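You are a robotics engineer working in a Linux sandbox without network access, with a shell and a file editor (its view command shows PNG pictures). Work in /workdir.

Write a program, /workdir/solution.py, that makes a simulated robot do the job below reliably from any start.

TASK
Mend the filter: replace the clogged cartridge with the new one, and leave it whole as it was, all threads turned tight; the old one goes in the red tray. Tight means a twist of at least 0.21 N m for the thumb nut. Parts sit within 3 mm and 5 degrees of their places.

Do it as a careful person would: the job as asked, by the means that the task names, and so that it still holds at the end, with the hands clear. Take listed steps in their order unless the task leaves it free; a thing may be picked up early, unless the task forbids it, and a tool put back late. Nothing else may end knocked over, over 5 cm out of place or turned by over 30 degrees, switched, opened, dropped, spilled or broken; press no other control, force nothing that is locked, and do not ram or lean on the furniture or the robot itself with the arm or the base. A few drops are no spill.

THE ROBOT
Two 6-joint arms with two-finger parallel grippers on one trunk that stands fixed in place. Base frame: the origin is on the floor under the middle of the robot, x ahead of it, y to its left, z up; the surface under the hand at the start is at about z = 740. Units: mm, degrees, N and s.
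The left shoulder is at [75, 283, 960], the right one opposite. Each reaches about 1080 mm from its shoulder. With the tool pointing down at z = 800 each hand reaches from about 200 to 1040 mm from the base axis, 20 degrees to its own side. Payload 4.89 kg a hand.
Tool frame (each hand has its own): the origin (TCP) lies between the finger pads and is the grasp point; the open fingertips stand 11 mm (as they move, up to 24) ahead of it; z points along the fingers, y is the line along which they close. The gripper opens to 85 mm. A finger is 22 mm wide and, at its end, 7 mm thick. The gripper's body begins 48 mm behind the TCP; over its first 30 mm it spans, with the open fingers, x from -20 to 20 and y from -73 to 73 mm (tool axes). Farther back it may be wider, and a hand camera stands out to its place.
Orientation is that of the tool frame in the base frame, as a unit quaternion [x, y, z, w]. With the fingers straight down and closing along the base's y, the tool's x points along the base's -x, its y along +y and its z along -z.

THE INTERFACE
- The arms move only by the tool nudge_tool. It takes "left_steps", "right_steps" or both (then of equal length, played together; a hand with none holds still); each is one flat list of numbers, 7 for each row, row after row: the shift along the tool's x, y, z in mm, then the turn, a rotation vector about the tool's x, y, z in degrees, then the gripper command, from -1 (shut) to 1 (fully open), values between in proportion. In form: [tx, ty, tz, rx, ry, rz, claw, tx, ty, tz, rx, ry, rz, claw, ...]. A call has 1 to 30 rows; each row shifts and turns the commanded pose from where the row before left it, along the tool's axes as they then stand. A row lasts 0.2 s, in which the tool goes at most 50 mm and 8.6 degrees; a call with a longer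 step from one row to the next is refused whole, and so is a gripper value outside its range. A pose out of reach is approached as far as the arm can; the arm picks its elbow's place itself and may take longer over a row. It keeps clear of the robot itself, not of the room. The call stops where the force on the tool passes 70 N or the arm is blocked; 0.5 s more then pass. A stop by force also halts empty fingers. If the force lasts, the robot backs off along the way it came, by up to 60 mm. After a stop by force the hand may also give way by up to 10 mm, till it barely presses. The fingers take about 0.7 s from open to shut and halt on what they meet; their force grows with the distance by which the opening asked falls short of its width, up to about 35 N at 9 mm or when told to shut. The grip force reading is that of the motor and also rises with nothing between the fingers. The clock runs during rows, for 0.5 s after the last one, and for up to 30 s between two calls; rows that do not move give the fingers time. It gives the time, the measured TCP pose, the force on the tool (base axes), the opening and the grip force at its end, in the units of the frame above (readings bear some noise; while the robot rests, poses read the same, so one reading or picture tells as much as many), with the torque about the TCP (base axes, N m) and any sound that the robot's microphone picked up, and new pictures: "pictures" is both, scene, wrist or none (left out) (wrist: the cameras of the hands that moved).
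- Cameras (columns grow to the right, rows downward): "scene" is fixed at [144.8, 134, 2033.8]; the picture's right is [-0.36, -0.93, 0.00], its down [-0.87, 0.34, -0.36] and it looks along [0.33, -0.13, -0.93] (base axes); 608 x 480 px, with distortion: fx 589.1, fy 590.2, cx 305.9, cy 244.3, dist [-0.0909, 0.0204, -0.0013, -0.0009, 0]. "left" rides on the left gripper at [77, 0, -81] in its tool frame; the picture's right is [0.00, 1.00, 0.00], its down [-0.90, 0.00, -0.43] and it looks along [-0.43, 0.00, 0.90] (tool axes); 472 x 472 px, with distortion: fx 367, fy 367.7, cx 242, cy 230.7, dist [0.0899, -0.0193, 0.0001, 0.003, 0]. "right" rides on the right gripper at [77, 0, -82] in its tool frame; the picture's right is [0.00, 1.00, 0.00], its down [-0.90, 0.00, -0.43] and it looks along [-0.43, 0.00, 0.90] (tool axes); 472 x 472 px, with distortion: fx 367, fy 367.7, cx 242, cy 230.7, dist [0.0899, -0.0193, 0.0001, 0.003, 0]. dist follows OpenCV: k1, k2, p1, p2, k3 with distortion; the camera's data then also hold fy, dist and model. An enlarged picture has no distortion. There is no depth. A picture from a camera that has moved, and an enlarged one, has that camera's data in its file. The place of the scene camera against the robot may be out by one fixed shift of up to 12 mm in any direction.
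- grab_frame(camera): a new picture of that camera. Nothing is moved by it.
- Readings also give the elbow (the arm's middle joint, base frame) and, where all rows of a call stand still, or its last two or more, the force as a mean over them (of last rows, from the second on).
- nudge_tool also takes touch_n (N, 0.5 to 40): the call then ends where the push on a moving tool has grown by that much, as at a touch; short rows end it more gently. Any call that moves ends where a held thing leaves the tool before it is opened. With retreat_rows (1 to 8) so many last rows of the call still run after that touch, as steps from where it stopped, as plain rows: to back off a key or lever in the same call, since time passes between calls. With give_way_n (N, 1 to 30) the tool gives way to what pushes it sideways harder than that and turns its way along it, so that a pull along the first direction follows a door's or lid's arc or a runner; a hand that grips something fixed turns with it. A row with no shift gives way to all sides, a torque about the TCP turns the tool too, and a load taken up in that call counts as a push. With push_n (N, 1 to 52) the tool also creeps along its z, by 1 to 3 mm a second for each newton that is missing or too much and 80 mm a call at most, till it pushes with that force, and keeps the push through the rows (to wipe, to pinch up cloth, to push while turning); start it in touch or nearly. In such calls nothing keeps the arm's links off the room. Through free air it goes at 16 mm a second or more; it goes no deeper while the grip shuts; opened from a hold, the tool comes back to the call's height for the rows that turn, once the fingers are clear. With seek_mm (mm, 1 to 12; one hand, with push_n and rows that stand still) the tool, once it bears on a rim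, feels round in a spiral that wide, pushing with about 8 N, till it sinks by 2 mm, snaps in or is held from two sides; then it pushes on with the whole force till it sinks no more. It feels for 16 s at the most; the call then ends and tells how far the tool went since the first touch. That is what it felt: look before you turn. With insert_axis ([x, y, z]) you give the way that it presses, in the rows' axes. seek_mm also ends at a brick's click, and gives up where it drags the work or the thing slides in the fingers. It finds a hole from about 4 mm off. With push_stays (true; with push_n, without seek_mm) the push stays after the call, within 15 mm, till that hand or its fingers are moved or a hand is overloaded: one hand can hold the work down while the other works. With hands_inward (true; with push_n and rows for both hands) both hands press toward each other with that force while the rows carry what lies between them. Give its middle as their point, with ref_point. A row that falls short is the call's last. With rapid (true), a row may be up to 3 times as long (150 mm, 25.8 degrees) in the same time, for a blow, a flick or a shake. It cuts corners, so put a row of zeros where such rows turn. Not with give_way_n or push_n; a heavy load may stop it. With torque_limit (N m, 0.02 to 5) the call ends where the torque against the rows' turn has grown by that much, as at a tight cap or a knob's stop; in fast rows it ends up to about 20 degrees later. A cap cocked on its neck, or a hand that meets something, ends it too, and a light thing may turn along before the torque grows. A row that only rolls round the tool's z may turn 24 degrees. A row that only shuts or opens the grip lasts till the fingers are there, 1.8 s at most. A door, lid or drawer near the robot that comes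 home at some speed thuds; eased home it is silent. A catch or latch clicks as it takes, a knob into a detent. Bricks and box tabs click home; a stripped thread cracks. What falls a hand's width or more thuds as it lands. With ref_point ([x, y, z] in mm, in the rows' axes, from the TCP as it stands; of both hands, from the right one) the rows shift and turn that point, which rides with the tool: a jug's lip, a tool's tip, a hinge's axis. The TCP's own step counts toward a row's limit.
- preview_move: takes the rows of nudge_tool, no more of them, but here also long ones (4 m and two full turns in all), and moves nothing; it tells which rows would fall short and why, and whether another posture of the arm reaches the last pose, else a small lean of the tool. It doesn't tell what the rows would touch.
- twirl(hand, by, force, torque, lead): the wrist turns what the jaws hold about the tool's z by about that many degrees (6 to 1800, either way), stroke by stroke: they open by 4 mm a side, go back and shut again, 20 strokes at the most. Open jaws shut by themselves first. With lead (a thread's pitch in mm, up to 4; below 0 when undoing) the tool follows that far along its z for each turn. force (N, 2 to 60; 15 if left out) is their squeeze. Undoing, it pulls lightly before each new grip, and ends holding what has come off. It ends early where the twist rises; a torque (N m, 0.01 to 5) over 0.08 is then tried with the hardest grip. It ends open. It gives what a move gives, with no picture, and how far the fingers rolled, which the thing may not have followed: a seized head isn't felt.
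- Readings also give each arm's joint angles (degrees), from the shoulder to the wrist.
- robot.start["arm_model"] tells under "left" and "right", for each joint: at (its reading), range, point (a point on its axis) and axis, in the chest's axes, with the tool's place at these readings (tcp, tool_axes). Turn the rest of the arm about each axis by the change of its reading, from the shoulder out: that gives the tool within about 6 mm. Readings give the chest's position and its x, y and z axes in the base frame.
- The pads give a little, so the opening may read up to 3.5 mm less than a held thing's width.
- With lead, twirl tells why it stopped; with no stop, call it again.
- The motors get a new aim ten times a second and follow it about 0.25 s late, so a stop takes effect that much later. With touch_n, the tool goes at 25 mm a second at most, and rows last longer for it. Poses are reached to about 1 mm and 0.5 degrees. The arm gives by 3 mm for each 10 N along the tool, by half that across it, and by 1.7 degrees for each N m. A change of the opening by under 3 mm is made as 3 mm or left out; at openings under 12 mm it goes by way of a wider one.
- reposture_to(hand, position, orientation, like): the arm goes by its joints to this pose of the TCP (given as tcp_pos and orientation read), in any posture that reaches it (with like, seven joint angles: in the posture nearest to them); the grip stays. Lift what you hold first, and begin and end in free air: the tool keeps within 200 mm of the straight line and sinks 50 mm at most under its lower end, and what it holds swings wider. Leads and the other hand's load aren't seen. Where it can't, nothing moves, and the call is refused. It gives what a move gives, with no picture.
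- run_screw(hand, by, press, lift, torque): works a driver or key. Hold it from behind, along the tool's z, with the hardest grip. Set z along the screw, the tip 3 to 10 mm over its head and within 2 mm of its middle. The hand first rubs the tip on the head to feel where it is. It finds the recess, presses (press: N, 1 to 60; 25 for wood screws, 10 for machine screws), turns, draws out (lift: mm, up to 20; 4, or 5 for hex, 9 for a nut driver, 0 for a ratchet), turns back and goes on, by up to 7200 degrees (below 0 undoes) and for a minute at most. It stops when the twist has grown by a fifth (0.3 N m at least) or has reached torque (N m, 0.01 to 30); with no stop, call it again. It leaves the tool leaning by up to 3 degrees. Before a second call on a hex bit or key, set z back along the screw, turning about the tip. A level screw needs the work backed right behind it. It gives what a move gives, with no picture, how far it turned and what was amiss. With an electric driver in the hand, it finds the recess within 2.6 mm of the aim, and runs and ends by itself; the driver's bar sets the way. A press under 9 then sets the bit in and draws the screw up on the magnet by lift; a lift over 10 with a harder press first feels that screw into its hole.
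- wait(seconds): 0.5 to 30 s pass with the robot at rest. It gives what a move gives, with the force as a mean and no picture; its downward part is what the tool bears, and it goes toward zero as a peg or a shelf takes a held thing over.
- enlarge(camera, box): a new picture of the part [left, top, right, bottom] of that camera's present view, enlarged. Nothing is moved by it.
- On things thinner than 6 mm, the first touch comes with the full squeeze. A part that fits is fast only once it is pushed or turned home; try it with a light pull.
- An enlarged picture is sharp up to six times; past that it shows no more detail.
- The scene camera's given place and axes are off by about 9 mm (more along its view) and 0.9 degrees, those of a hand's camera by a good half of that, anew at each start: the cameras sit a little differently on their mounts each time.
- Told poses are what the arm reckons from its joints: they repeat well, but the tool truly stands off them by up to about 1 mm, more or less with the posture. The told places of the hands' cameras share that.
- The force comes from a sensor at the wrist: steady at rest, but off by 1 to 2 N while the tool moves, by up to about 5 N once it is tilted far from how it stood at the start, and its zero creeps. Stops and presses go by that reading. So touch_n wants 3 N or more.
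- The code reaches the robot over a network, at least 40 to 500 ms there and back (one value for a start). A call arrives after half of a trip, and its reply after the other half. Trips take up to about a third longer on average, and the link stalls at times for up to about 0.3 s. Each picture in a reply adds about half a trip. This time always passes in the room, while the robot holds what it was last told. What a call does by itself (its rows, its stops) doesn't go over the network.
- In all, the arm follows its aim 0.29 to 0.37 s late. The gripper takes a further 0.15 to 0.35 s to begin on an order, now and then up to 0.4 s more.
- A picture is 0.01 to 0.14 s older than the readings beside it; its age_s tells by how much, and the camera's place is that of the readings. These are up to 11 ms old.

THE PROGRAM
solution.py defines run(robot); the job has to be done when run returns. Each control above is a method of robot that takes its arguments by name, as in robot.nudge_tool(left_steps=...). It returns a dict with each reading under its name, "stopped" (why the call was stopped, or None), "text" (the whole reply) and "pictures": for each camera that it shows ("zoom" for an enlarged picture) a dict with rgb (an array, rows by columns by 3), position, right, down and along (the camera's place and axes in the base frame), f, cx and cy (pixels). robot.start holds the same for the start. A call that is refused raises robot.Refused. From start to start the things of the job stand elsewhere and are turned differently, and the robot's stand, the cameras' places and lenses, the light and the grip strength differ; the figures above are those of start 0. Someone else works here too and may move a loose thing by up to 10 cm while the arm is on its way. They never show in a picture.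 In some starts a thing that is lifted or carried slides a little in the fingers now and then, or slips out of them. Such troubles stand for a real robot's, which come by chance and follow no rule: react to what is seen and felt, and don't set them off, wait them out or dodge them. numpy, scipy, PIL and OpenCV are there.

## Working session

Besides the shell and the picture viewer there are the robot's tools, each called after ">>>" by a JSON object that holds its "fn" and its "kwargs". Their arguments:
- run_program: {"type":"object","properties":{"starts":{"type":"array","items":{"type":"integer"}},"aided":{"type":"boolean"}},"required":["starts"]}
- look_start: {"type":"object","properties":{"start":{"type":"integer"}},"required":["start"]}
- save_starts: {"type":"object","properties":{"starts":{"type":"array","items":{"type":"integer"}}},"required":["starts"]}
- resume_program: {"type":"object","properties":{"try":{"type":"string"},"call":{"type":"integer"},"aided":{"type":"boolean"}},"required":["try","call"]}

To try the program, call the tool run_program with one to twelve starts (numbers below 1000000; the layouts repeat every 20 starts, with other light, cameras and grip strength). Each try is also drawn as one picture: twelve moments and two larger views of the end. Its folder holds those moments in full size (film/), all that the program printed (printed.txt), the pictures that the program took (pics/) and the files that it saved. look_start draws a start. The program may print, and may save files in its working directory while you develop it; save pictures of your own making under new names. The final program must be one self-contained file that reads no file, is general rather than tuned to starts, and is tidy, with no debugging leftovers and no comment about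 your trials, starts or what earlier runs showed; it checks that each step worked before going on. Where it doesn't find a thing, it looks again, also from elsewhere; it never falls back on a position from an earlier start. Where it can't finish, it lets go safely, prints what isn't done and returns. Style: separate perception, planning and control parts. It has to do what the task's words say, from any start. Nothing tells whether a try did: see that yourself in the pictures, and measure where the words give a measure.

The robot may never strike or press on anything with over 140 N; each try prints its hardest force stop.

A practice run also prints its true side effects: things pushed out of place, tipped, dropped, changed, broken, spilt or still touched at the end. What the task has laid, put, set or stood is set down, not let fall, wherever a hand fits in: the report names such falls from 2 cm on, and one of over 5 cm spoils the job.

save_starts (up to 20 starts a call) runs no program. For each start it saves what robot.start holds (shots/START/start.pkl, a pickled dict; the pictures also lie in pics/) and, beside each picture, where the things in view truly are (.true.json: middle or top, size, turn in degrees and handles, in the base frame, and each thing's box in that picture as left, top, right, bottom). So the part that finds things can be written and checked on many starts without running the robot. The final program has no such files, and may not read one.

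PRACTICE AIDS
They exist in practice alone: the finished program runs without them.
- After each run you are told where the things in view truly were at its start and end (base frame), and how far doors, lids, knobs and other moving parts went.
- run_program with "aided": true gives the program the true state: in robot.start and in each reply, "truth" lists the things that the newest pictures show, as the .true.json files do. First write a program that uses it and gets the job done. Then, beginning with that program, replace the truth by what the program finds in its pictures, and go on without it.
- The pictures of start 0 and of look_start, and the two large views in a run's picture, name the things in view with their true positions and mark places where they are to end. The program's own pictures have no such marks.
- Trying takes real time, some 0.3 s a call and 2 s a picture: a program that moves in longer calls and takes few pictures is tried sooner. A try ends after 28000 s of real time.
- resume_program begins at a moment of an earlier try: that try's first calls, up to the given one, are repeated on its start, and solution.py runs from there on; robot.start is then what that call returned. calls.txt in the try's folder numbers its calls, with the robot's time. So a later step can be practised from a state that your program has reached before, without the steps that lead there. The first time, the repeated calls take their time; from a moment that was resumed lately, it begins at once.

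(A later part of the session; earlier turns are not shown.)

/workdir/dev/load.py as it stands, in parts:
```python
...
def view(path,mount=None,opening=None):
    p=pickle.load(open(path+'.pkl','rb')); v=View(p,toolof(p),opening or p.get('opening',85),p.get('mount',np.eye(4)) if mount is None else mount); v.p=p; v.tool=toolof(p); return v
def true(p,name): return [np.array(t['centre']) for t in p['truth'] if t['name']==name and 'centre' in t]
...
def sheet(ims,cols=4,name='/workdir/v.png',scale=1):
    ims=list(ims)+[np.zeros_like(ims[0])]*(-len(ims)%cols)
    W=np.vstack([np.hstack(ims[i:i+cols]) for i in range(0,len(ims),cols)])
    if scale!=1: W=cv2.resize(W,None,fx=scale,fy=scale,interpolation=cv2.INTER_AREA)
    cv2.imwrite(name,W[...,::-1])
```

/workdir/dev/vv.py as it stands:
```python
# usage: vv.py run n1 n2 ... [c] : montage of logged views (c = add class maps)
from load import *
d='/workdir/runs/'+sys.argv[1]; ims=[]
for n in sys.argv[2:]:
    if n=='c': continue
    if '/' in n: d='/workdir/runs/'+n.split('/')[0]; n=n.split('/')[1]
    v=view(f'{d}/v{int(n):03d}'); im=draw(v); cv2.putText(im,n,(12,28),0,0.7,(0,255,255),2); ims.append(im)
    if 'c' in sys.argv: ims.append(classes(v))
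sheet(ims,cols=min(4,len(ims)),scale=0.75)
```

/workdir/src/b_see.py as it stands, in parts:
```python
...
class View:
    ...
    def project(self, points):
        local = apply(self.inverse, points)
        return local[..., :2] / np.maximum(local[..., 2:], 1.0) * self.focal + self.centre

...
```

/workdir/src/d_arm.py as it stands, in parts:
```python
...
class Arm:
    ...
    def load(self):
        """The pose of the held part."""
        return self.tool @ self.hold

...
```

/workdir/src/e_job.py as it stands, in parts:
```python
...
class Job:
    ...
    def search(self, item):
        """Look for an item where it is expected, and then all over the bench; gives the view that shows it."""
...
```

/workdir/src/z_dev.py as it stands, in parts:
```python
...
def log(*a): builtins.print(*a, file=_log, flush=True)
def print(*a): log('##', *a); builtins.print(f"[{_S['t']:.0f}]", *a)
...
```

```bash
cd /workdir && grep -h "is_at" runs/014_start*/log.txt | awk '{k=$3; print}' | sort | awk '{print $3,$4,$5,$6,$7,$8,$9,$10,$11,$12,$13}' | awk 'NR%3==0' | head -40; echo; awk '/>> screw_on/{n++} n>=2' runs/014_start0/log.txt | tail -62 | cut -c1-170
```

```text
clamp bar support 0.53 like 0.68 off [ 0.5 0.7 -0.77]
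clamp bar support 0.54 like 0.67 off [ 1.14 1.09 -0.83]
clamp bar support 0.56 like 0.68 off [ 0.91 -0.11 -0.98]
clamp bar support 0.58 like 0.70 off [ 0.38 -1.52 -0.99]
clamp bar support 0.90 like 0.97 off [-0.21 1.08 -0.16] 
clamp bar support 0.92 like 0.95 off [ 0.01 -0.79 -0.42]
clamp bar support 0.92 like 0.98 off [ 0.43 0.75 -0.63]
clamp bar support 0.94 like 0.98 off [-0.02 -0.33 -0.06] 
lid support 0.17 like -0.12 off [ 1.05 -7.44 9.85] 
lid support 0.23 like 0.50 off [-0.55 -5.1 13.41]  
lid support 0.27 like 0.31 off [ 0.08 -1.34 0.54] 
lid support 0.37 like 0.51 off [-0.8 -1.83 11.24]  
new cartridge support 0.63 like 0.98 off [-0.92 1.53 -2.42] 
new cartridge support 0.65 like 0.97 off [-0.57 -1.11 -1.26] 
new cartridge support 0.70 like 0.96 off [ 0.19 -0.06 -0.31]
new cartridge support 0.71 like 0.97 off [ 0.3 -0.42 -0.05]
sleeve support 0.96 like 0.61 off [0.85 0.48 0.63]  
sleeve support 0.97 like 0.58 off [ 0.43 -0.63 0.98] 
sleeve support 0.97 like 0.60 off [0.07 0.12 0.52]  
sleeve support 0.98 like 0.61 off [ 0.17 -0.19 0.54] 
thumb nut support 0.83 like 0.72 off [ 0.34 -0.19 -0.27]
thumb nut support 0.84 like 0.72 off [ 0.28 -0.06 -0.46]
thumb nut support 0.85 like 0.72 off [ 0.67 -0.42 -1.38]
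thumb nut support 0.86 like 0.76 off [ 0.53 0.6 -1.38]
thumb nut support 0.87 like 0.83 off [ 0.07 0.32 -0.39]
thumb nut support 0.88 like 0.77 off [ 0.66 -0.52 -1.29]
thumb nut support 0.89 like 0.78 off [ 0.29 -0.44 -1.15]
thumb nut support 0.91 like 0.83 off [ 0.07 0.18 -0.81]

    #464 t1018 r [583.6 110.3 886.1] yaw -93 tilt -0 w 127 d [0. 0. 0.] op 39.9 F [0.5, -0.2, 0.3] Mz 0.04  
>> tighten thumb nut
    #465 t1020 r [583.4 110.4 935.1] yaw -93 tilt -0 w 127 d [ 0.2 -0.1  0.4] op 39.9 F [-0.1, -0.1, -0.4] Mz 0.02  
    #466 t1025 r [583.9 109.6 935.3] yaw 90 tilt 0 w -56 d [-0.05 -0.47  0.2 ] op 39.9 F [0.7, 0.3, 0.6] Mz 0.03  
    #467 t1027 r [583.9 109.6 935.3] yaw 91 tilt 0 w -56 d [0. 0. 0.] op 45.9 F [0.6, -0.1, 0.5] Mz 0.03  
    #468 t1030 r [584.2 109.6 887.6] yaw 91 tilt 0 w -56 d [-0.35 -0.47 -0.6 ] op 45.9 F [0.7, 0.3, 0.3] Mz 0.03  {'touch_n': 6}
    #469 t1032 r [584.3 109.5 887.5] yaw 135 tilt 0 w -100 d [-0.45 -0.37 -0.5 ] op 45.9 F [-0.1, -0.5, 0.3] Mz 0.03  
    #470 t1034 r [584.2 109.5 887.4] yaw 135 tilt 0 w -100 d [-0.35 -0.37 -0.4 ] op 45.9 F [0.1, -0.3, 0.3] Mz 0.03  
    #471 t1036 r [584.  109.3 887.5] yaw 135 tilt 0 w -100 d [-0.15 -0.17 -0.5 ] op 30.0 F [-1.7, -2.2, 1.7] Mz 0.01  
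    #472 t1037 r [584.  109.2 887.5] yaw 130 tilt 0 w -95 d [-0.15 -0.07 -0.5 ] op 30.0 F [-0.7, -0.4, 1.5] Mz 0.18  
    #473 t1039 r [584.  109.2 887.4] yaw 127 tilt 0 w -92 d [-0.15 -0.07 -0.4 ] op 30.0 F [-0.3, -1.1, 1.8] Mz 0.29  
    #474 t1041 r [583.9 109.2 887.3] yaw 125 tilt 0 w -90 d [-0.05 -0.07 -0.3 ] op 30.0 F [1.0, 0.3, 0.9] Mz 0.3  
    #475 t1042 r [583.9 109.2 887.3] yaw 123 tilt 0 w -89 d [-0.05 -0.07 -0.3 ] op 30.0 F [1.6, 0.2, 0.8] Mz 0.32  
    #476 t1044 r [583.9 109.2 887.2] yaw 122 tilt 0 w -87 d [-0.05 -0.07 -0.2 ] op 30.0 F [0.3, -0.3, 0.6] Mz 0.34  
    #477 t1046 r [583.9 109.2 887.1] yaw 120 tilt 0 w -86 d [-0.05 -0.07 -0.1 ] op 30.0 F [0.7, 0.4, 0.5] Mz 0.28  
    #478 t1048 r [583.8 109.3 886.7] yaw 119 tilt 0 w -84 d [ 0.05 -0.17  0.3 ] op 30.0 F [0.4, 0.4, 0.0] Mz 0.15  
    #479 t1050 r [583.8 109.3 886.6] yaw 115 tilt 0 w -80 d [ 0.05 -0.17  0.4 ] op 29.7 F [-0.7, -0.9, -0.7] Mz 0.31  
    #480 t1052 r [583.8 109.3 886.6] yaw 113 tilt 0 w -78 d [ 0.05 -0.17  0.4 ] op 29.7 F [0.9, 0.6, -2.5] Mz 0.29  
    #481 t1054 r [583.8 109.3 886.5] yaw 111 tilt 0 w -77 d [ 0.05 -0.17  0.5 ] op 29.7 F [0.3, -0.2, -2.2] Mz 0.25  
    #482 t1055 r [583.8 109.2 886.5] yaw 109 tilt 0 w -74 d [ 0.05 -0.07  0.5 ] op 29.1 F [-0.2, -0.8, -0.5] Mz 0.16  
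    #483 t1057 r [583.8 109.1 886.5] yaw 105 tilt 0 w -71 d [0.05 0.03 0.5 ] op 28.8 F [-2.1, -3.9, 0.3] Mz 0.42  
    #484 t1060 r [584.  109.7 887.4] yaw 105 tilt 0 w -70 d [-0.15 -0.57 -0.4 ] op 45.9 F [0.3, -0.3, -0.5] Mz 0.02  
>> tighten thumb nut
    #485 t1061 r [583.6 109.1 935.7] yaw 105 tilt 0 w -70 d [ 0.25  0.03 -0.2 ] op 45.9 F [0.5, -0.5, -0.4] Mz 0.01  
    #486 t1063 r [583.2 -10.8 935.4] yaw 90 tilt 0 w -64 d [ 0.54 -0.07  0.1 ] op 45.9 F [0.2, -0.1, -0.3] Mz 0.03  
    #487 t1066 r [584.7 -10.9 887.5] yaw 90 tilt -0 w -64 d [-0.96  0.03 -0.5 ] op 45.9 F [-0.3, 0.2, 0.7] Mz 0.04  {'touch_n': 6}
    #488 t1068 r [584.9 -10.8 887.6] yaw 126 tilt -0 w -100 d [-1.16 -0.07 -0.6 ] op 45.9 F [0.7, 0.2, 0.1] Mz 0.02  
    #489 t1069 r [584.9 -10.8 887.6] yaw 126 tilt -0 w -100 d [-1.16 -0.07 -0.6 ] op 45.9 F [0.7, 0.1, 0.1] Mz 0.02  
    #490 t1072 r [583.9 -11.3 887.8] yaw 126 tilt -0 w -100 d [-0.16  0.43 -0.8 ] op 29.1 F [-1.6, -1.7, -0.3] Mz 0.04  
    #491 t1074 r [583.8 -11.3 887.8] yaw 121 tilt -0 w -95 d [-0.06  0.43 -0.8 ] op 29.1 F [-0.8, -3.0, 0.4] Mz 0.1  
    #492 t1076 r [583.8 -11.4 887.8] yaw 117 tilt -0 w -91 d [-0.06  0.53 -0.8 ] op 29.1 F [-1.3, -3.5, 0.4] Mz 0.21  
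    #493 t1077 r [583.8 -11.4 887.7] yaw 114 tilt -0 w -88 d [-0.06  0.53 -0.7 ] op 29.1 F [-1.4, -3.6, 1.4] Mz 0.22  
    #494 t1079 r [583.7 -11.3 887.7] yaw 111 tilt -0 w -85 d [ 0.04  0.43 -0.7 ] op 29.1 F [-0.7, -3.7, 0.2] Mz 0.26  
    #495 t1081 r [583.7 -11.3 887.7] yaw 109 tilt -0 w -83 d [ 0.04  0.43 -0.7 ] op 29.1 F [-3.3, -5.1, 1.4] Mz 0.33  
    #496 t1083 r [583.7 -11.4 887.7] yaw 108 tilt -0 w -82 d [ 0.04  0.53 -0.7 ] op 29.1 F [-1.1, -3.9, -0.2] Mz 0.29  
    #497 t1085 r [583.7 -11.4 887.6] yaw 106 tilt -0 w -80 d [ 0.04  0.53 -0.6 ] op 29.1 F [-0.9, -4.2, 0.1] Mz 0.31  
    #498 t1086 r [583.6 -11.4 887.6] yaw 105 tilt -0 w -79 d [ 0.14  0.53 -0.6 ] op 29.1 F [-3.9, -4.9, 2.2] Mz 0.43  
    #499 t1088 r [584.2 -10.3 887.7] yaw 105 tilt -0 w -78 d [-0.46 -0.57 -0.7 ] op 45.9 F [0.5, 0.4, 0.1] Mz 0.04  
>> tighten thumb nut
    #500 t1090 r [584.1 -10.8 936. ] yaw 105 tilt -0 w -78 d [-0.36 -0.07 -0.5 ] op 45.9 F [0.3, -0.2, -0.2] Mz 0.01  
    #501 t1091 r [585.  109.3 935.5] yaw 90 tilt 0 w -55 d [-1.15 -0.17  0.  ] op 45.9 F [0.6, 0.3, 0.1] Mz 0.01  
    #502 t1094 r [584.1 109.6 886.5] yaw 90 tilt 0 w -55 d [-0.25 -0.47  0.5 ] op 45.9 F [0.1, 0.0, 0.3] Mz 0.04  {'touch_n': 6}
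    #503 t1096 r [584.1 109.6 886.4] yaw 135 tilt 0 w -100 d [-0.25 -0.47  0.6 ] op 45.9 F [0.5, 0.0, 0.4] Mz 0.04  
    #504 t1098 r [584.1 109.6 886.3] yaw 135 tilt 0 w -100 d [-0.25 -0.47  0.7 ] op 45.9 F [0.8, -0.2, 0.5] Mz 0.04  
    #505 t1099 r [583.8 109.2 886.4] yaw 135 tilt 0 w -100 d [ 0.05 -0.07  0.6 ] op 28.8 F [-0.4, -1.0, 0.2] Mz 0.03  
    #506 t1101 r [583.8 109.2 886.4] yaw 130 tilt 0 w -96 d [ 0.05 -0.07  0.6 ] op 28.8 F [1.2, 0.6, 0.8] Mz 0.47  
    #507 t1103 r [583.8 109.2 886.3] yaw 130 tilt 0 w -95 d [ 0.05 -0.07  0.7 ] op 45.9 F [0.6, 0.2, 0.8] Mz 0.05  
    #509 t1105 r [583.4 109.1 935. ] yaw 130 tilt 0 w -95 d [0.45 0.03 0.5 ] op 45.9 F [0.2, -0.2, -0.4] Mz 0.02  
    #510 t1109 r [ 638.5 -250.3 1069.9] yaw 0 tilt 0 w 3 d [0.04 0.   0.6 ] op 45.9 F [0.2, -0.3, -0.2] Mz 0.03  
    #511 t1111 r [ 638.6 -250.1 1069.7] yaw 0 tilt -0 w 3 d [-0.1 -0.2  0.2] op 84.9 F [0.1, -0.2, -0.3] Mz 0.02  
    VIEW v070 #512 clocar [637, -249, 774]; redtra [638, -250, 757]
  = sight [ 640.04 -250.43  738.5 ] z-axis [0. 0. 1.] yaw -0.4
    #514 t1114 r [ 636.5 -249.1 1069.5] yaw -0 tilt 0 w 4 d [0.01 0.02 1.  ] op 84.9 F [0.4, -0.3, 0.0] Mz 0.04  
    VIEW v071 #515 clocar [637, -249, 774]; redtra [638, -250, 757]
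  = sight [ 637.44 -249.58  744.5 ] z-axis [0. 0. 1.] yaw 0.0
    #516 t1118 r [583.5  50.  950.9] yaw 0 tilt 0 w 31 d [ 0.29 -0.87 -0.4 ] op 84.9 F [0.2, 0.1, -0.4] Mz 0.03  
    VIEW v072 #517 newcar [583, 50, 792]; clesle [583, 50, 798]; fillid [584, 50, 837]; clabar [584, 51, 854]; thunut [583, 110, 869]; thunut [583, -10, 869]
  = is_at thumb nut support 0.81 like 0.75 off [ 0.12 -0.52 -0.56]
  = is_at thumb nut support 0.84 like 0.72 off [ 0.17 -0.02 -0.31]
  = is_at clamp bar support 0.54 like 0.67 off [ 1.14  1.09 -0.83]
## The filter is mended.
    #518 t1122 r [ 430.2 -420.9 1068.8] yaw 0 tilt 0 w -22 d [-0.2  0.9  1.7] op 84.9 F [0.5, 0.0, -0.3] Mz 0.02  
```

```bash
cd /workdir && for s in 4 6 7 9; do echo == $s; grep -v "^    #" runs/014_start$s/log.txt | grep -B7 -A14 "has to be stood" | cut -c1-170; done
```

```text
== 4
  = is_at sleeve support 0.97 like 0.62 off [ 0.14 -0.8   0.53]
>> take lid
    VIEW v052 #312 fillid [623, -120, 751]; thunut [544, -120, 748]
  = sight [ 624.23 -120.23  761.8 ] z-axis [ 0.  0. -1.] yaw -180.0
  = grasp_options [[90.0, 0.0], [105.0, 0.0], [75.0, 0.0]]
    VIEW v053 #317 fillid [623, -120, 751]; thunut [544, -120, 748]
  = sight [ 622.37 -115.85  761.8 ] z-axis [ 0. -0. -1.] yaw 180.0
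## The lid has to be stood up.
    VIEW v054 #322 clabar [472, -200, 746]
  = choose_turning_spot (array([ 472.94, -390.9 ,  739.8 ]), -90)
    VIEW v055 #326 fillid [623, -120, 751]; thunut [544, -120, 748]
  = sight [ 624.39 -120.44  761.8 ] z-axis [ 0.  0. -1.] yaw -180.0
  = grasp_options [[90.0, 0.0], [105.0, 0.0], [75.0, 0.0]]
    VIEW v056 #331 fillid [623, -120, 751]; thunut [544, -120, 748]
  = sight [ 622.38 -115.94  761.8 ] z-axis [ 0. -0. -1.] yaw 180.0
    VIEW v057 #335 fillid [623, -120, 751]; thunut [544, -120, 748]
  = gauge lid was [ 0.84 -0.    0.2 ] now [-5.87  0.01  0.19]
>> stand_up lid
    VIEW v058 #340 fillid [474, -387, 781]
  = gauge lid was [-5.87  0.01  0.19] now [-5.87  0.01 -0.02]
  = lower 0.4
## The lid: the hand has no room to tilt.
== 6
  = is_at sleeve support 0.98 like 0.59 off [-0.51 -0.76  1.04]
>> take lid
    VIEW v053 #320 fillid [673, -70, 751]; thunut [593, -66, 748]
  = sight [673.42 -69.5  761.5 ] z-axis [ 0.  0. -1.] yaw -180.0
  = grasp_options [[90.0, 0.0], [75.0, 0.0], [105.0, 0.0]]
    VIEW v054 #325 fillid [673, -70, 751]; thunut [593, -66, 748]
  = sight [672.42 -64.89 761.5 ] z-axis [ 0. -0. -1.] yaw 180.0
## The lid has to be stood up.
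    VIEW v055 #330 clabar [523, -149, 746]
  = choose_turning_spot (array([ 543.02, -359.58,  739.5 ]), 115)
    VIEW v056 #334 fillid [673, -70, 751]; thunut [593, -66, 748]
  = sight [673.35 -69.72 761.5 ] z-axis [ 0. -0. -1.] yaw 180.0
  = grasp_options [[90.0, 0.0], [75.0, 0.0], [105.0, 0.0]]
    VIEW v057 #339 fillid [673, -70, 751]; thunut [593, -66, 748]
  = sight [672.35 -64.64 761.5 ] z-axis [ 0. -0. -1.] yaw 180.0
    VIEW v058 #343 fillid [673, -69, 751]; thunut [593, -66, 748]
  = gauge lid was [ 0.44  0.   -0.2 ] now [-4.81  0.01 -0.17]
>> stand_up lid
    VIEW v059 #348 fillid [544, -363, 781]
  = gauge lid was [-4.81  0.01 -0.17] now [-4.81  0.01  0.27]
  = lower -0.3
## The lid: the hand has no room to tilt.
== 7
  = is_at sleeve support 0.96 like 0.61 off [0.86 0.49 0.55]
>> take lid
    VIEW v053 #313 fillid [523, -219, 751]; thunut [444, -219, 748]; clocar [540, -350, 774]; redtra [538, -350, 757]
  = sight [ 525.46 -218.78  762.2 ] z-axis [ 0.  0. -1.] yaw -180.0
  = grasp_options [[90.0, 0.0], [75.0, 0.0], [105.0, 0.0]]
    VIEW v054 #318 fillid [523, -219, 751]; thunut [444, -219, 748]
  = sight [ 523.16 -214.54  762.2 ] z-axis [ 0. -0. -1.] yaw 180.0
## The lid has to be stood up.
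    VIEW v055 #323 clabar [365, -300, 746]
  = choose_turning_spot (array([ 373.69, -489.9 ,  740.2 ]), -90)
    VIEW v056 #327 fillid [523, -219, 751]; thunut [444, -219, 748]
  = sight [ 525.9  -218.68  762.2 ] z-axis [ 0. -0. -1.] yaw 180.0
  = grasp_options [[90.0, 0.0], [75.0, 0.0], [105.0, 0.0]]
    VIEW v057 #332 fillid [523, -219, 751]; thunut [444, -219, 748]
  = sight [ 523.47 -214.48  762.2 ] z-axis [ 0. -0. -1.] yaw 180.0
    VIEW v058 #336 fillid [524, -219, 751]; thunut [444, -219, 748]
  = gauge lid was [0.47 0.   0.7 ] now [-4.01 -0.01  0.7 ]
>> stand_up lid
    VIEW v059 #341 fillid [373, -484, 781]
  = gauge lid was [-4.01 -0.01  0.7 ] now [-4.01 -0.01  0.94]
  = lower -0.6
## The lid: the hand has no room to tilt.
== 9
  = is_at sleeve support 0.98 like 0.61 off [ 0.17 -0.19  0.54]
>> take lid
    VIEW v052 #313 fillid [624, -170, 751]; thunut [543, -171, 748]; redtra [638, -300, 757]
  = sight [ 623.15 -170.89  740.6 ] z-axis [0. 0. 1.] yaw 0.0
  = grasp_options [[90.0, 0.0], [75.0, 0.0], [105.0, 0.0]]
    VIEW v053 #318 fillid [624, -170, 751]; thunut [543, -171, 748]; redtra [638, -300, 757]
  = sight [ 624.17 -166.57  762.6 ] z-axis [ 0. -0. -1.] yaw 180.0
## The lid has to be stood up.
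    VIEW v054 #323 clabar [473, -251, 746]
  = choose_turning_spot (array([ 493.44, -460.63,  740.6 ]), 115)
    VIEW v055 #327 fillid [624, -170, 751]; thunut [543, -171, 748]
  = sight [ 625.18 -170.95  762.6 ] z-axis [ 0.  0. -1.] yaw -180.0
  = grasp_options [[90.0, 0.0], [75.0, 0.0], [105.0, 0.0]]
    VIEW v056 #332 fillid [624, -170, 751]; thunut [543, -171, 748]; redtra [638, -300, 757]
  = sight [ 623.93 -166.08  762.6 ] z-axis [ 0. -0. -1.] yaw 180.0
## The lid: the fingers missed it.
>> take lid
    VIEW v057 #341 fillid [699, -185, 751]; thunut [543, -171, 748]
  = sight [ 701.94 -186.71  762.6 ] z-axis [ 0. -0. -1.] yaw 180.0
  = grasp_options [[90.0, 0.0], [105.0, 0.0], [75.0, 0.0]]
    VIEW v058 #346 fillid [699, -185, 751]
  = sight [ 699.66 -186.93  740.6 ] z-axis [0. 0. 1.] yaw -0.0
```

```bash
cd /workdir/dev && cat > t1.py <<'EOF'
from load import *
ims=[]
for r,n,name in (('014_start4',53,'filter lid'),('014_start4',52,'filter lid'),('014_start6',54,'filter lid'),('014_start9',58,'filter lid'),('012_start1',17,'thumb nut'),('014_start4',53,'thumb nut'),('014_start7',54,'filter lid'),('014_start7',54,'thumb nut')):
    v=view(f'/workdir/runs/{r}/v{n:03d}')
    cs=true(v.p,name); c=min(cs,key=lambda c:np.linalg.norm(c[:2]-v.tool[:2,3]))
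    px=v.project(c); d=np.linalg.norm(c-v.camera[:3,3]); h=int((45 if 'lid' in name else 28)*367/d)
    im=cv2.getRectSubPix(np.clip(v.rgb*1.5,0,255).astype(np.uint8),(2*h,2*h),tuple(map(float,px)))
    ims.append(cv2.resize(im,(300,300),interpolation=cv2.INTER_CUBIC))
print([t for t in v.p['truth'] if t['name']=='thumb nut'][0])
sheet(ims)
EOF
python3 t1.py
```

```text
Traceback (most recent call last):
  File "/workdir/dev/t1.py", line 5, in <module>
    cs=true(v.p,name); c=min(cs,key=lambda c:np.linalg.norm(c[:2]-v.tool[:2,3]))
                         ~~~^^^^^^^^^^^^^^^^^^^^^^^^^^^^^^^^^^^^^^^^^^^^^^^^^^^^
ValueError: min() iterable argument is empty
```

View /workdir/v.png

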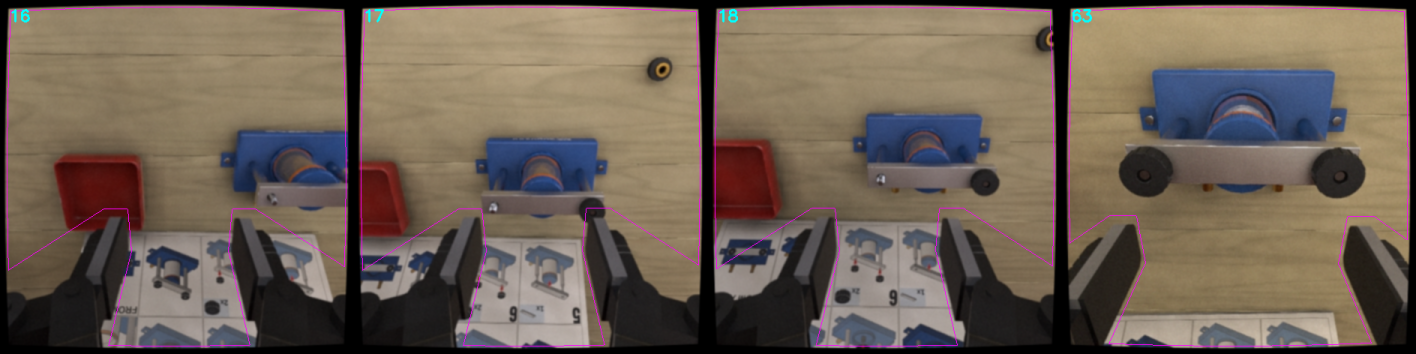

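```bash
cd /workdir/dev && sed -i "s/('014_start7',54,'thumb nut')/('014_start7',53,'thumb nut')/; s/cs=true(v.p,name); /cs=true(v.p,name) or [v.on_plane((358*472\/354-360*4\/3+300*4\/3-477,69*4\/3),748)]; /" t1.py && python3 t1.py
```

```text
{'name': 'thumb nut', 'centre': [374.0, -170.0, 748.0], 'size': [30.0, 30.0, 17.0], 'yaw': -45.0, 'tilt': 0, 'foot_top_z': [740.0, 757.0]}
```

View /workdir/v.png

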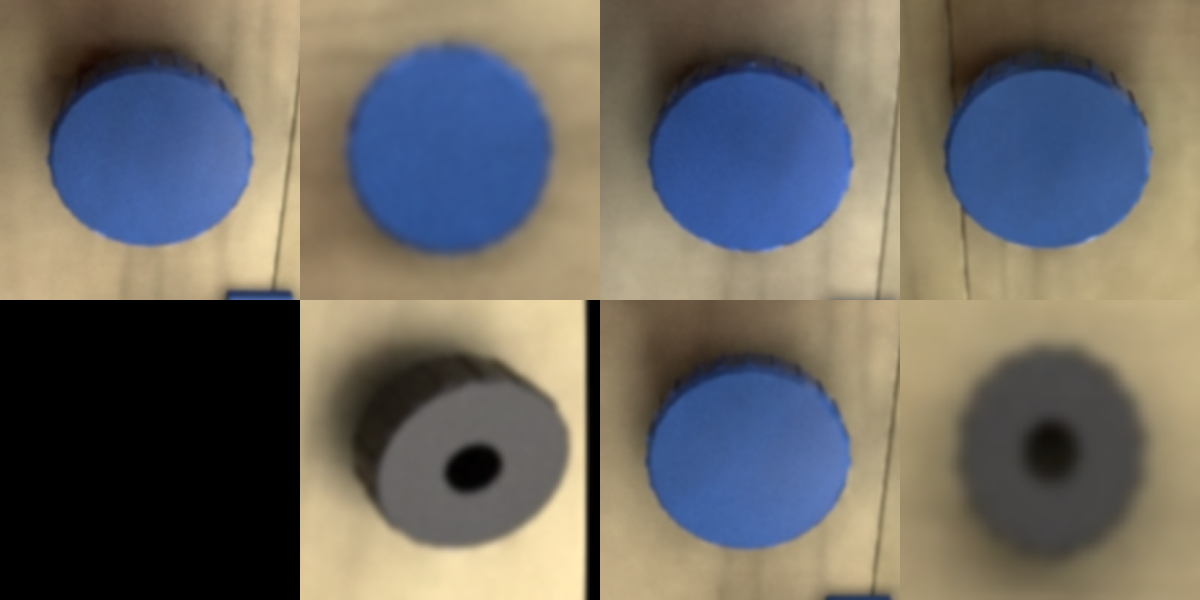

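```bash
cd /workdir && grep -A18 ">> stand_up" runs/014_start4/log.txt | cut -c1-190; grep -A18 ">> stand_up" runs/014_start6/log.txt | tail -9 | cut -c1-190; echo; grep -B16 -A3 "it stays 7" runs/014_start6/log.txt | cut -c1-200; echo; grep -B9 -A12 "slipped" runs/014_start3/log.txt | cut -c1-190
```

```text
>> stand_up lid
    #336 t614 r [ 622.7 -115.2  781.3] yaw 90 tilt 0 w -74 d [-0.32 -0.74  0.3 ] op 58.0 F [-0.3, -0.5, -0.3] Mz 0.02  
    #337 t616 r [ 622.4 -115.7  923.1] yaw 90 tilt 0 w -74 d [-0.02 -0.24 -0.3 ] op 58.0 F [0.4, -0.2, -0.5] Mz 0.0  
    #338 t622 r [ 473.3 -390.9  922.9] yaw -90 tilt 0 w 75 d [-0.36  0.   -0.1 ] op 58.0 F [0.8, 0.1, -0.6] Mz 0.02  
    #339 t624 r [ 474.1 -391.6  792.4] yaw -90 tilt 0 w 75 d [-0.8   0.7  -0.26] op 58.0 F [0.3, 0.2, -0.5] Mz 0.02  
    VIEW v058 #340 fillid [474, -387, 781]
  = gauge lid was [-5.87  0.01  0.19] now [-5.87  0.01 -0.02]
    #341 t627 r [ 473.5 -391.4  767.2] yaw -90 tilt 0 w 75 d [-0.2   0.5   0.39] op 58.0 F [0.6, -0.1, 0.2] Mz 0.03  {'touch_n': 4}
    #342 t628 r [ 473.5 -391.5  762.3] yaw -90 tilt 0 w 75 d [0. 0. 0.] op 58.0 F [0.6, 0.4, 1.4] Mz 0.03  the force on the tool changed by as muc {'touch_n': 4}
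  = lower 0.4
    #343 t630 r [ 473.5 -391.5  762.2] yaw -90 tilt 0 w 75 d [0.  0.  0.1] op 63.2 F [0.3, -0.1, 0.9] Mz 0.03  
    #344 t632 r [ 473.9 -408.2  761.6] yaw -90 tilt 60 w 29 d [-0.39  0.23 -0.37] op 63.2 F [-0.3, 1.5, -3.1] Mz 0.01  {'touch_n': 12}
    #345 t634 r [ 473.7 -408.2  761.6] yaw -90 tilt 60 w 29 d [-0.19  0.23 -0.37] op 57.1 F [-0.5, 1.5, -3.1] Mz -0.02  
    #346 t636 r [ 473.6 -408.   786.1] yaw -90 tilt 60 w 29 d [-0.09  0.03  0.13] op 57.1 F [-1.0, 1.8, -4.5] Mz -0.09  
    #347 t639 r [ 474.2 -389.7  790.6] yaw -90 tilt 1 w 74 d [0. 0. 0.] op 57.1 F [0.5, 0.7, -0.8] Mz 0.04  the force on the tool changed by as muc {'touch_n': 12}
## The lid: the hand has no room to tilt.
>> insert lid
    #348 t642 r [ 474.1 -391.2  941.5] yaw -90 tilt 1 w 74 d [0.1  1.5  0.62] op 57.1 F [0.6, 0.0, -0.8] Mz -0.02  
    #349 t647 r [582.6  48.1 942.5] yaw 90 tilt -0 w -59 d [ 0.34  1.   -0.38] op 57.1 F [0.2, -0.3, -0.6] Mz 0.02  
    #351 t718 r [ 541.6 -359.   761.7] yaw 115 tilt -0 w -124 d [ 0.  -0.1 -0.1] op 63.4 F [0.2, 0.4, 0.3] Mz 0.01  
    #352 t721 r [ 535.5 -345.5  761.3] yaw 115 tilt 60 w -104 d [-0.43  0.48 -0.37] op 63.4 F [1.0, -5.8, 2.4] Mz 0.19  {'touch_n': 12}
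    #353 t723 r [ 535.5 -345.6  761.3] yaw 115 tilt 60 w -104 d [-0.43  0.58 -0.37] op 58.0 F [1.1, -6.1, 2.5] Mz 0.19  
    #354 t725 r [ 535.9 -345.7  785.8] yaw 115 tilt 60 w -104 d [-0.83  0.68  0.13] op 58.0 F [1.5, -6.1, 0.0] Mz 0.14  
    #355 t728 r [ 544.3 -364.4  789.1] yaw 115 tilt -6 w -127 d [0. 0. 0.] op 58.0 F [-0.7, 0.9, -0.4] Mz 0.01  the force on the tool changed by as muc {'touch_n': 12}
## The lid: the hand has no room to tilt.
>> insert lid
    #356 t731 r [ 543.8 -363.8  941.3] yaw 115 tilt -6 w -127 d [ 0.5  -0.6  -0.41] op 58.0 F [-0.7, 1.6, -0.7] Mz -0.01  
    #357 t736 r [632.9 101.7 940.5] yaw 90 tilt 0 w -58 d [ 0.12 -1.28  0.39] op 58.0 F [-0.9, 0.1, -0.8] Mz 0.0  

  = gauge clamp bar was [ 0.46 -0.   27.11] now [ 0.47  0.   27.4 ]
    #387 t791 r [633.6 100.9 882.1] yaw 90 tilt -0 w -58 d [-0.7  -0.21 -1.42] op 28.1 F [-0.8, 0.1, 2.4] Mz 0.02  {'touch_n': 4}
    #388 t793 r [633.6 100.9 882.1] yaw 90 tilt -0 w -58 d [0. 0. 0.] op 28.1 F [-0.8, 0.2, 1.9] Mz 0.01  the force on the tool changed by as muc {'touch_n': 4}
    VIEW v067 #389 newcar [633, 100, 792]; clesle [633, 100, 798]; fillid [633, 116, 845]; clabar [634, 100, 862]
  = gauge clamp bar was [ 0.47  0.   27.4 ] now [ 0.46  0.   27.33]
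  = lower 6.7
    SEEK #390 t800 r [632.5  99.9 882.1] yaw 90 tilt -0 w -58 d [0. 0. 0.] op 28.1 F [-0.2, 1.1, 1.4] Mz 0.03  it sank and bears again, or is held fro m two sides; the commanded pose is now the measur
    #391 t802 r [632.5 100.  882.1] yaw 90 tilt -0 w -58 d [0. 0. 0.] op 28.1 F [-0.1, 0.4, 0.7] Mz -0.01  the force on the tool changed by as muc {'touch_n': 4}
    VIEW v068 #392 newcar [633, 100, 792]; clesle [633, 100, 798]; fillid [632, 116, 845]; clabar [633, 99, 862]
  = gauge clamp bar was [ 0.46  0.   27.33] now [ 0.46  0.   27.16]
  = lower 6.8
    SEEK #393 t814 r [631.9 101.7 881.7] yaw 90 tilt -1 w -58 d [0. 0. 0.] op 28.1 F [-0.5, -0.4, 0.7] Mz 0.0  it sank and bears again, or is held fro m two sides; the commanded pose is now the measur
    #394 t816 r [632.3 101.6 881.6] yaw 90 tilt -1 w -58 d [0. 0. 0.] op 28.1 F [0.2, 0.9, 1.4] Mz 0.01  the force on the tool changed by as muc {'touch_n': 4}
    VIEW v069 #395 newcar [633, 100, 792]; clesle [633, 101, 798]; fillid [633, 115, 845] tilt 1; clabar [632, 101, 862] tilt 1
  = gauge clamp bar was [ 0.46  0.   27.16] now [ 0.45 -0.   26.25]
  = lower 6.5
## The clamp bar: it stays 7 mm over its seat.
>> insert clamp bar
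    #396 t818 r [632.3 101.7 924.4] yaw 90 tilt -1 w -58 d [ 0.   -0.1  -0.31] op 28.1 F [-0.4, -0.5, -1.6] Mz 0.0  
    #397 t819 r [633.3 101.  924.1] yaw 90 tilt 0 w -58 d [-0.28 -0.58 -0.01] op 28.1 F [-0.9, -0.3, -1.1] Mz 0.0  

  = sight [451.77 -31.44 739.9 ] z-axis [0. 0. 1.] yaw 0.0
    #317 t568 r [451.9 -30.2 844.8] yaw 90 tilt 0 w -59 d [-0.13 -1.24 -0.4 ] op 74.4 F [-0.2, 0.4, 0.4] Mz 0.01  
    #318 t572 r [452.1 -29.8 769.1] yaw 90 tilt 0 w -59 d [-0.33 -1.64  0.3 ] op 74.4 F [-0.1, 0.1, 0.6] Mz 0.01  {'touch_n': 6}
    #319 t574 r [452.  -29.9 769.3] yaw 90 tilt 0 w -59 d [-0.23 -1.54  0.1 ] op 58.1 F [-0.5, 0.2, 0.2] Mz 0.01  
    VIEW v054 #320 fillid [452, -31, 751]; thunut [474, -122, 748]
  = gauge lid was [ 1.54  0.   29.4 ] now None
    #321 t576 r [451.8 -30.  789. ] yaw 90 tilt 0 w -59 d [-0.03 -1.44  0.4 ] op 58.1 F [-0.3, 0.1, -0.2] Mz -0.03  
>> insert lid
    #322 t578 r [452.1 -30.2 866.7] yaw 90 tilt -0 w -59 d [0. 0. 0.] op 37.9 F [-0.4, 0.1, -0.3] Mz -0.02  the held thing left the tool; the comma 
## The lid: it slipped out of the fingers.
    #323 t580 r [452.2 -30.1 866.8] yaw 90 tilt -0 w -59 d [-0.1 -0.1 -0.1] op 74.4 F [-0.4, 0.1, -0.3] Mz -0.02  
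>> take lid
    #325 t581 r [451.8 -30.5 935.1] yaw 90 tilt -0 w -59 d [ 0.3  0.3 -0.2] op 74.4 F [0.0, -0.1, -0.2] Mz -0.03  
    #326 t584 r [ 451.5  -30.  1069. ] yaw 0 tilt 0 w 31 d [ 0.6 -0.2  0.9] op 74.4 F [-0.3, -0.2, -0.3] Mz -0.01  
    #327 t586 r [ 451.5  -29.9 1068.9] yaw -0 tilt -0 w 31 d [ 0.  -0.1  0.1] op 85.2 F [-0.3, -0.1, -0.1] Mz -0.02  
    VIEW v055 #328 fillid [451, -30, 751]; thunut [474, -122, 748]
  = sight [450.69 -29.96 739.9 ] z-axis [0. 0. 1.] yaw -0.0
  = grasp_options [[90.0, 0.0], [75.0, 0.0], [105.0, 0.0]]
    #330 t590 r [450.8 -30.2 934.8] yaw 90 tilt 0 w -59 d [-0.11  0.24  0.1 ] op 85.2 F [-0.6, -0.1, 0.5] Mz 0.0  
    #331 t592 r [450.9 -30.3 934.9] yaw 90 tilt -0 w -59 d [-0.1  0.1 -0.1] op 74.4 F [-0.7, -0.2, 0.4] Mz 0.01  
    #332 t596 r [450.8 -30.2 843.8] yaw 90 tilt -0 w -59 d [-0.11  0.24  0.6 ] op 74.4 F [-0.2, 0.1, 0.6] Mz 0.01  {'touch_n': 6}
    VIEW v056 #333 fillid [451, -30, 751]; thunut [474, -122, 748]
```

```bash
cd /workdir/dev && cat > gstat.py <<'EOF'
from load import *
import re,collections
NAMES={'lid':'filter lid','sleeve':'clear sleeve'}; H={'thumb nut':17,'clamp bar':12,'lid':22,'sleeve':72,'new cartridge':60,'clogged cartridge':60}
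S=collections.defaultdict(list); N=collections.defaultdict(list)
for d in sorted(glob.glob(f'/workdir/runs/{sys.argv[1]}_start*')):
    last=None
    for l in open(d+'/log.txt'):
        m=re.search(r'VIEW v(\d+)',l)
        if m: last=m.group(1)
        m=re.match(r'  = gauge (.*) was \[(.*?)\] now (None|\[(.*?)\])',l)
        if m:
            name=m.group(1); p=pickle.load(open(f'{d}/v{last}.pkl','rb'))
            h=np.array((m.group(4) or m.group(2)).split(),float); pt=p['tcp']+p['R']@h+(0,0,H[name]/2)
            T=true(p,NAMES.get(name,name))
            if not T or p['R'][2,2]>-.99: continue
            e=min((pt-t for t in T),key=np.linalg.norm)
            if m.group(4): S[name].append(e)
            else: N[name].append(d[-7:].split('t')[-1]+'/'+last)
            if abs(e).max()>3: print(d[-12:],last,name,e,m.group(3)=='None')
for k,v in S.items(): v=np.array(v); print(k,len(v),'median',np.median(v,0),'mad',1.48*np.median(abs(v-np.median(v,0)),0),'None:',N[k])
EOF
python3 gstat.py 014; grep -B1 "is_at lid" ../runs/014_start{0,3,6}/log.txt | grep VIEW | cut -c1-60
```

```text
s/014_start4 057 lid [ 0.28 10.77 21.8 ] False
s/014_start4 058 lid [  0.12 -10.47  22.41] False
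s/014_start4 059 lid [-0.25 -2.58 27.27] True
s/014_start5 024 clamp bar [ 0.74 -0.31 -3.85] False
s/014_start6 058 lid [ 0.1   9.61 21.5 ] False
s/014_start6 059 lid [-4.13  8.16 21.65] False
s/014_start6 060 lid [-0.28 -4.55 23.98] True
s/014_start7 058 lid [ 0.28  9.01 22.21] False
s/014_start7 059 lid [ 0.5  -9.51 21.97] False
s/014_start7 060 lid [ 0.56 -4.62 25.55] True
thumb nut 81 median [ 0.02 -0.19 -0.3 ] mad [0.41 0.78 0.58] None: []
clamp bar 76 median [ 0.    0.26 -0.94] mad [0.33 0.69 1.12] None: []
lid 48 median [ 0.07 -0.79 -0.19] mad [0.33 1.02 0.8 ] None: ['3/054', '4/059', '6/060', '7/060']
sleeve 45 median [ 0.21 -0.06 -0.03] mad [0.43 0.58 0.54] None: ['11/032', '11/049', '11/050', '2/048', '4/032', '4/033', '4/048', '4/050', '5/032', '5/049', '5/050', '7/032', '8/034', '8/035', '9/032']
clogged cartridge 23 median [-0.23 -0.41 -0.1 ] mad [0.92 0.61 0.45] None: ['4/036']
new cartridge 39 median [ 0.05 -0.55 -0.3 ] mad [0.36 1.05 0.54] None: []
../runs/014_start0/log.txt-    VIEW v055 #330 newcar [583, 5
../runs/014_start3/log.txt-    VIEW v059 #348 newcar [583, 0
../runs/014_start6/log.txt-    VIEW v061 #365 newcar [633, 1
```

```bash
cd /workdir/dev && python3 vv.py 014_start3 54 59 014_start6/61 014_start4/49 014_start4/50 014_start11/32 014_start5/24 014_start0/55 && cp ../v.png ../v1.png && python3 vv.py 014_start3 54 59 014_start4/50 014_start11/32 c
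```

```text
(no output)
```

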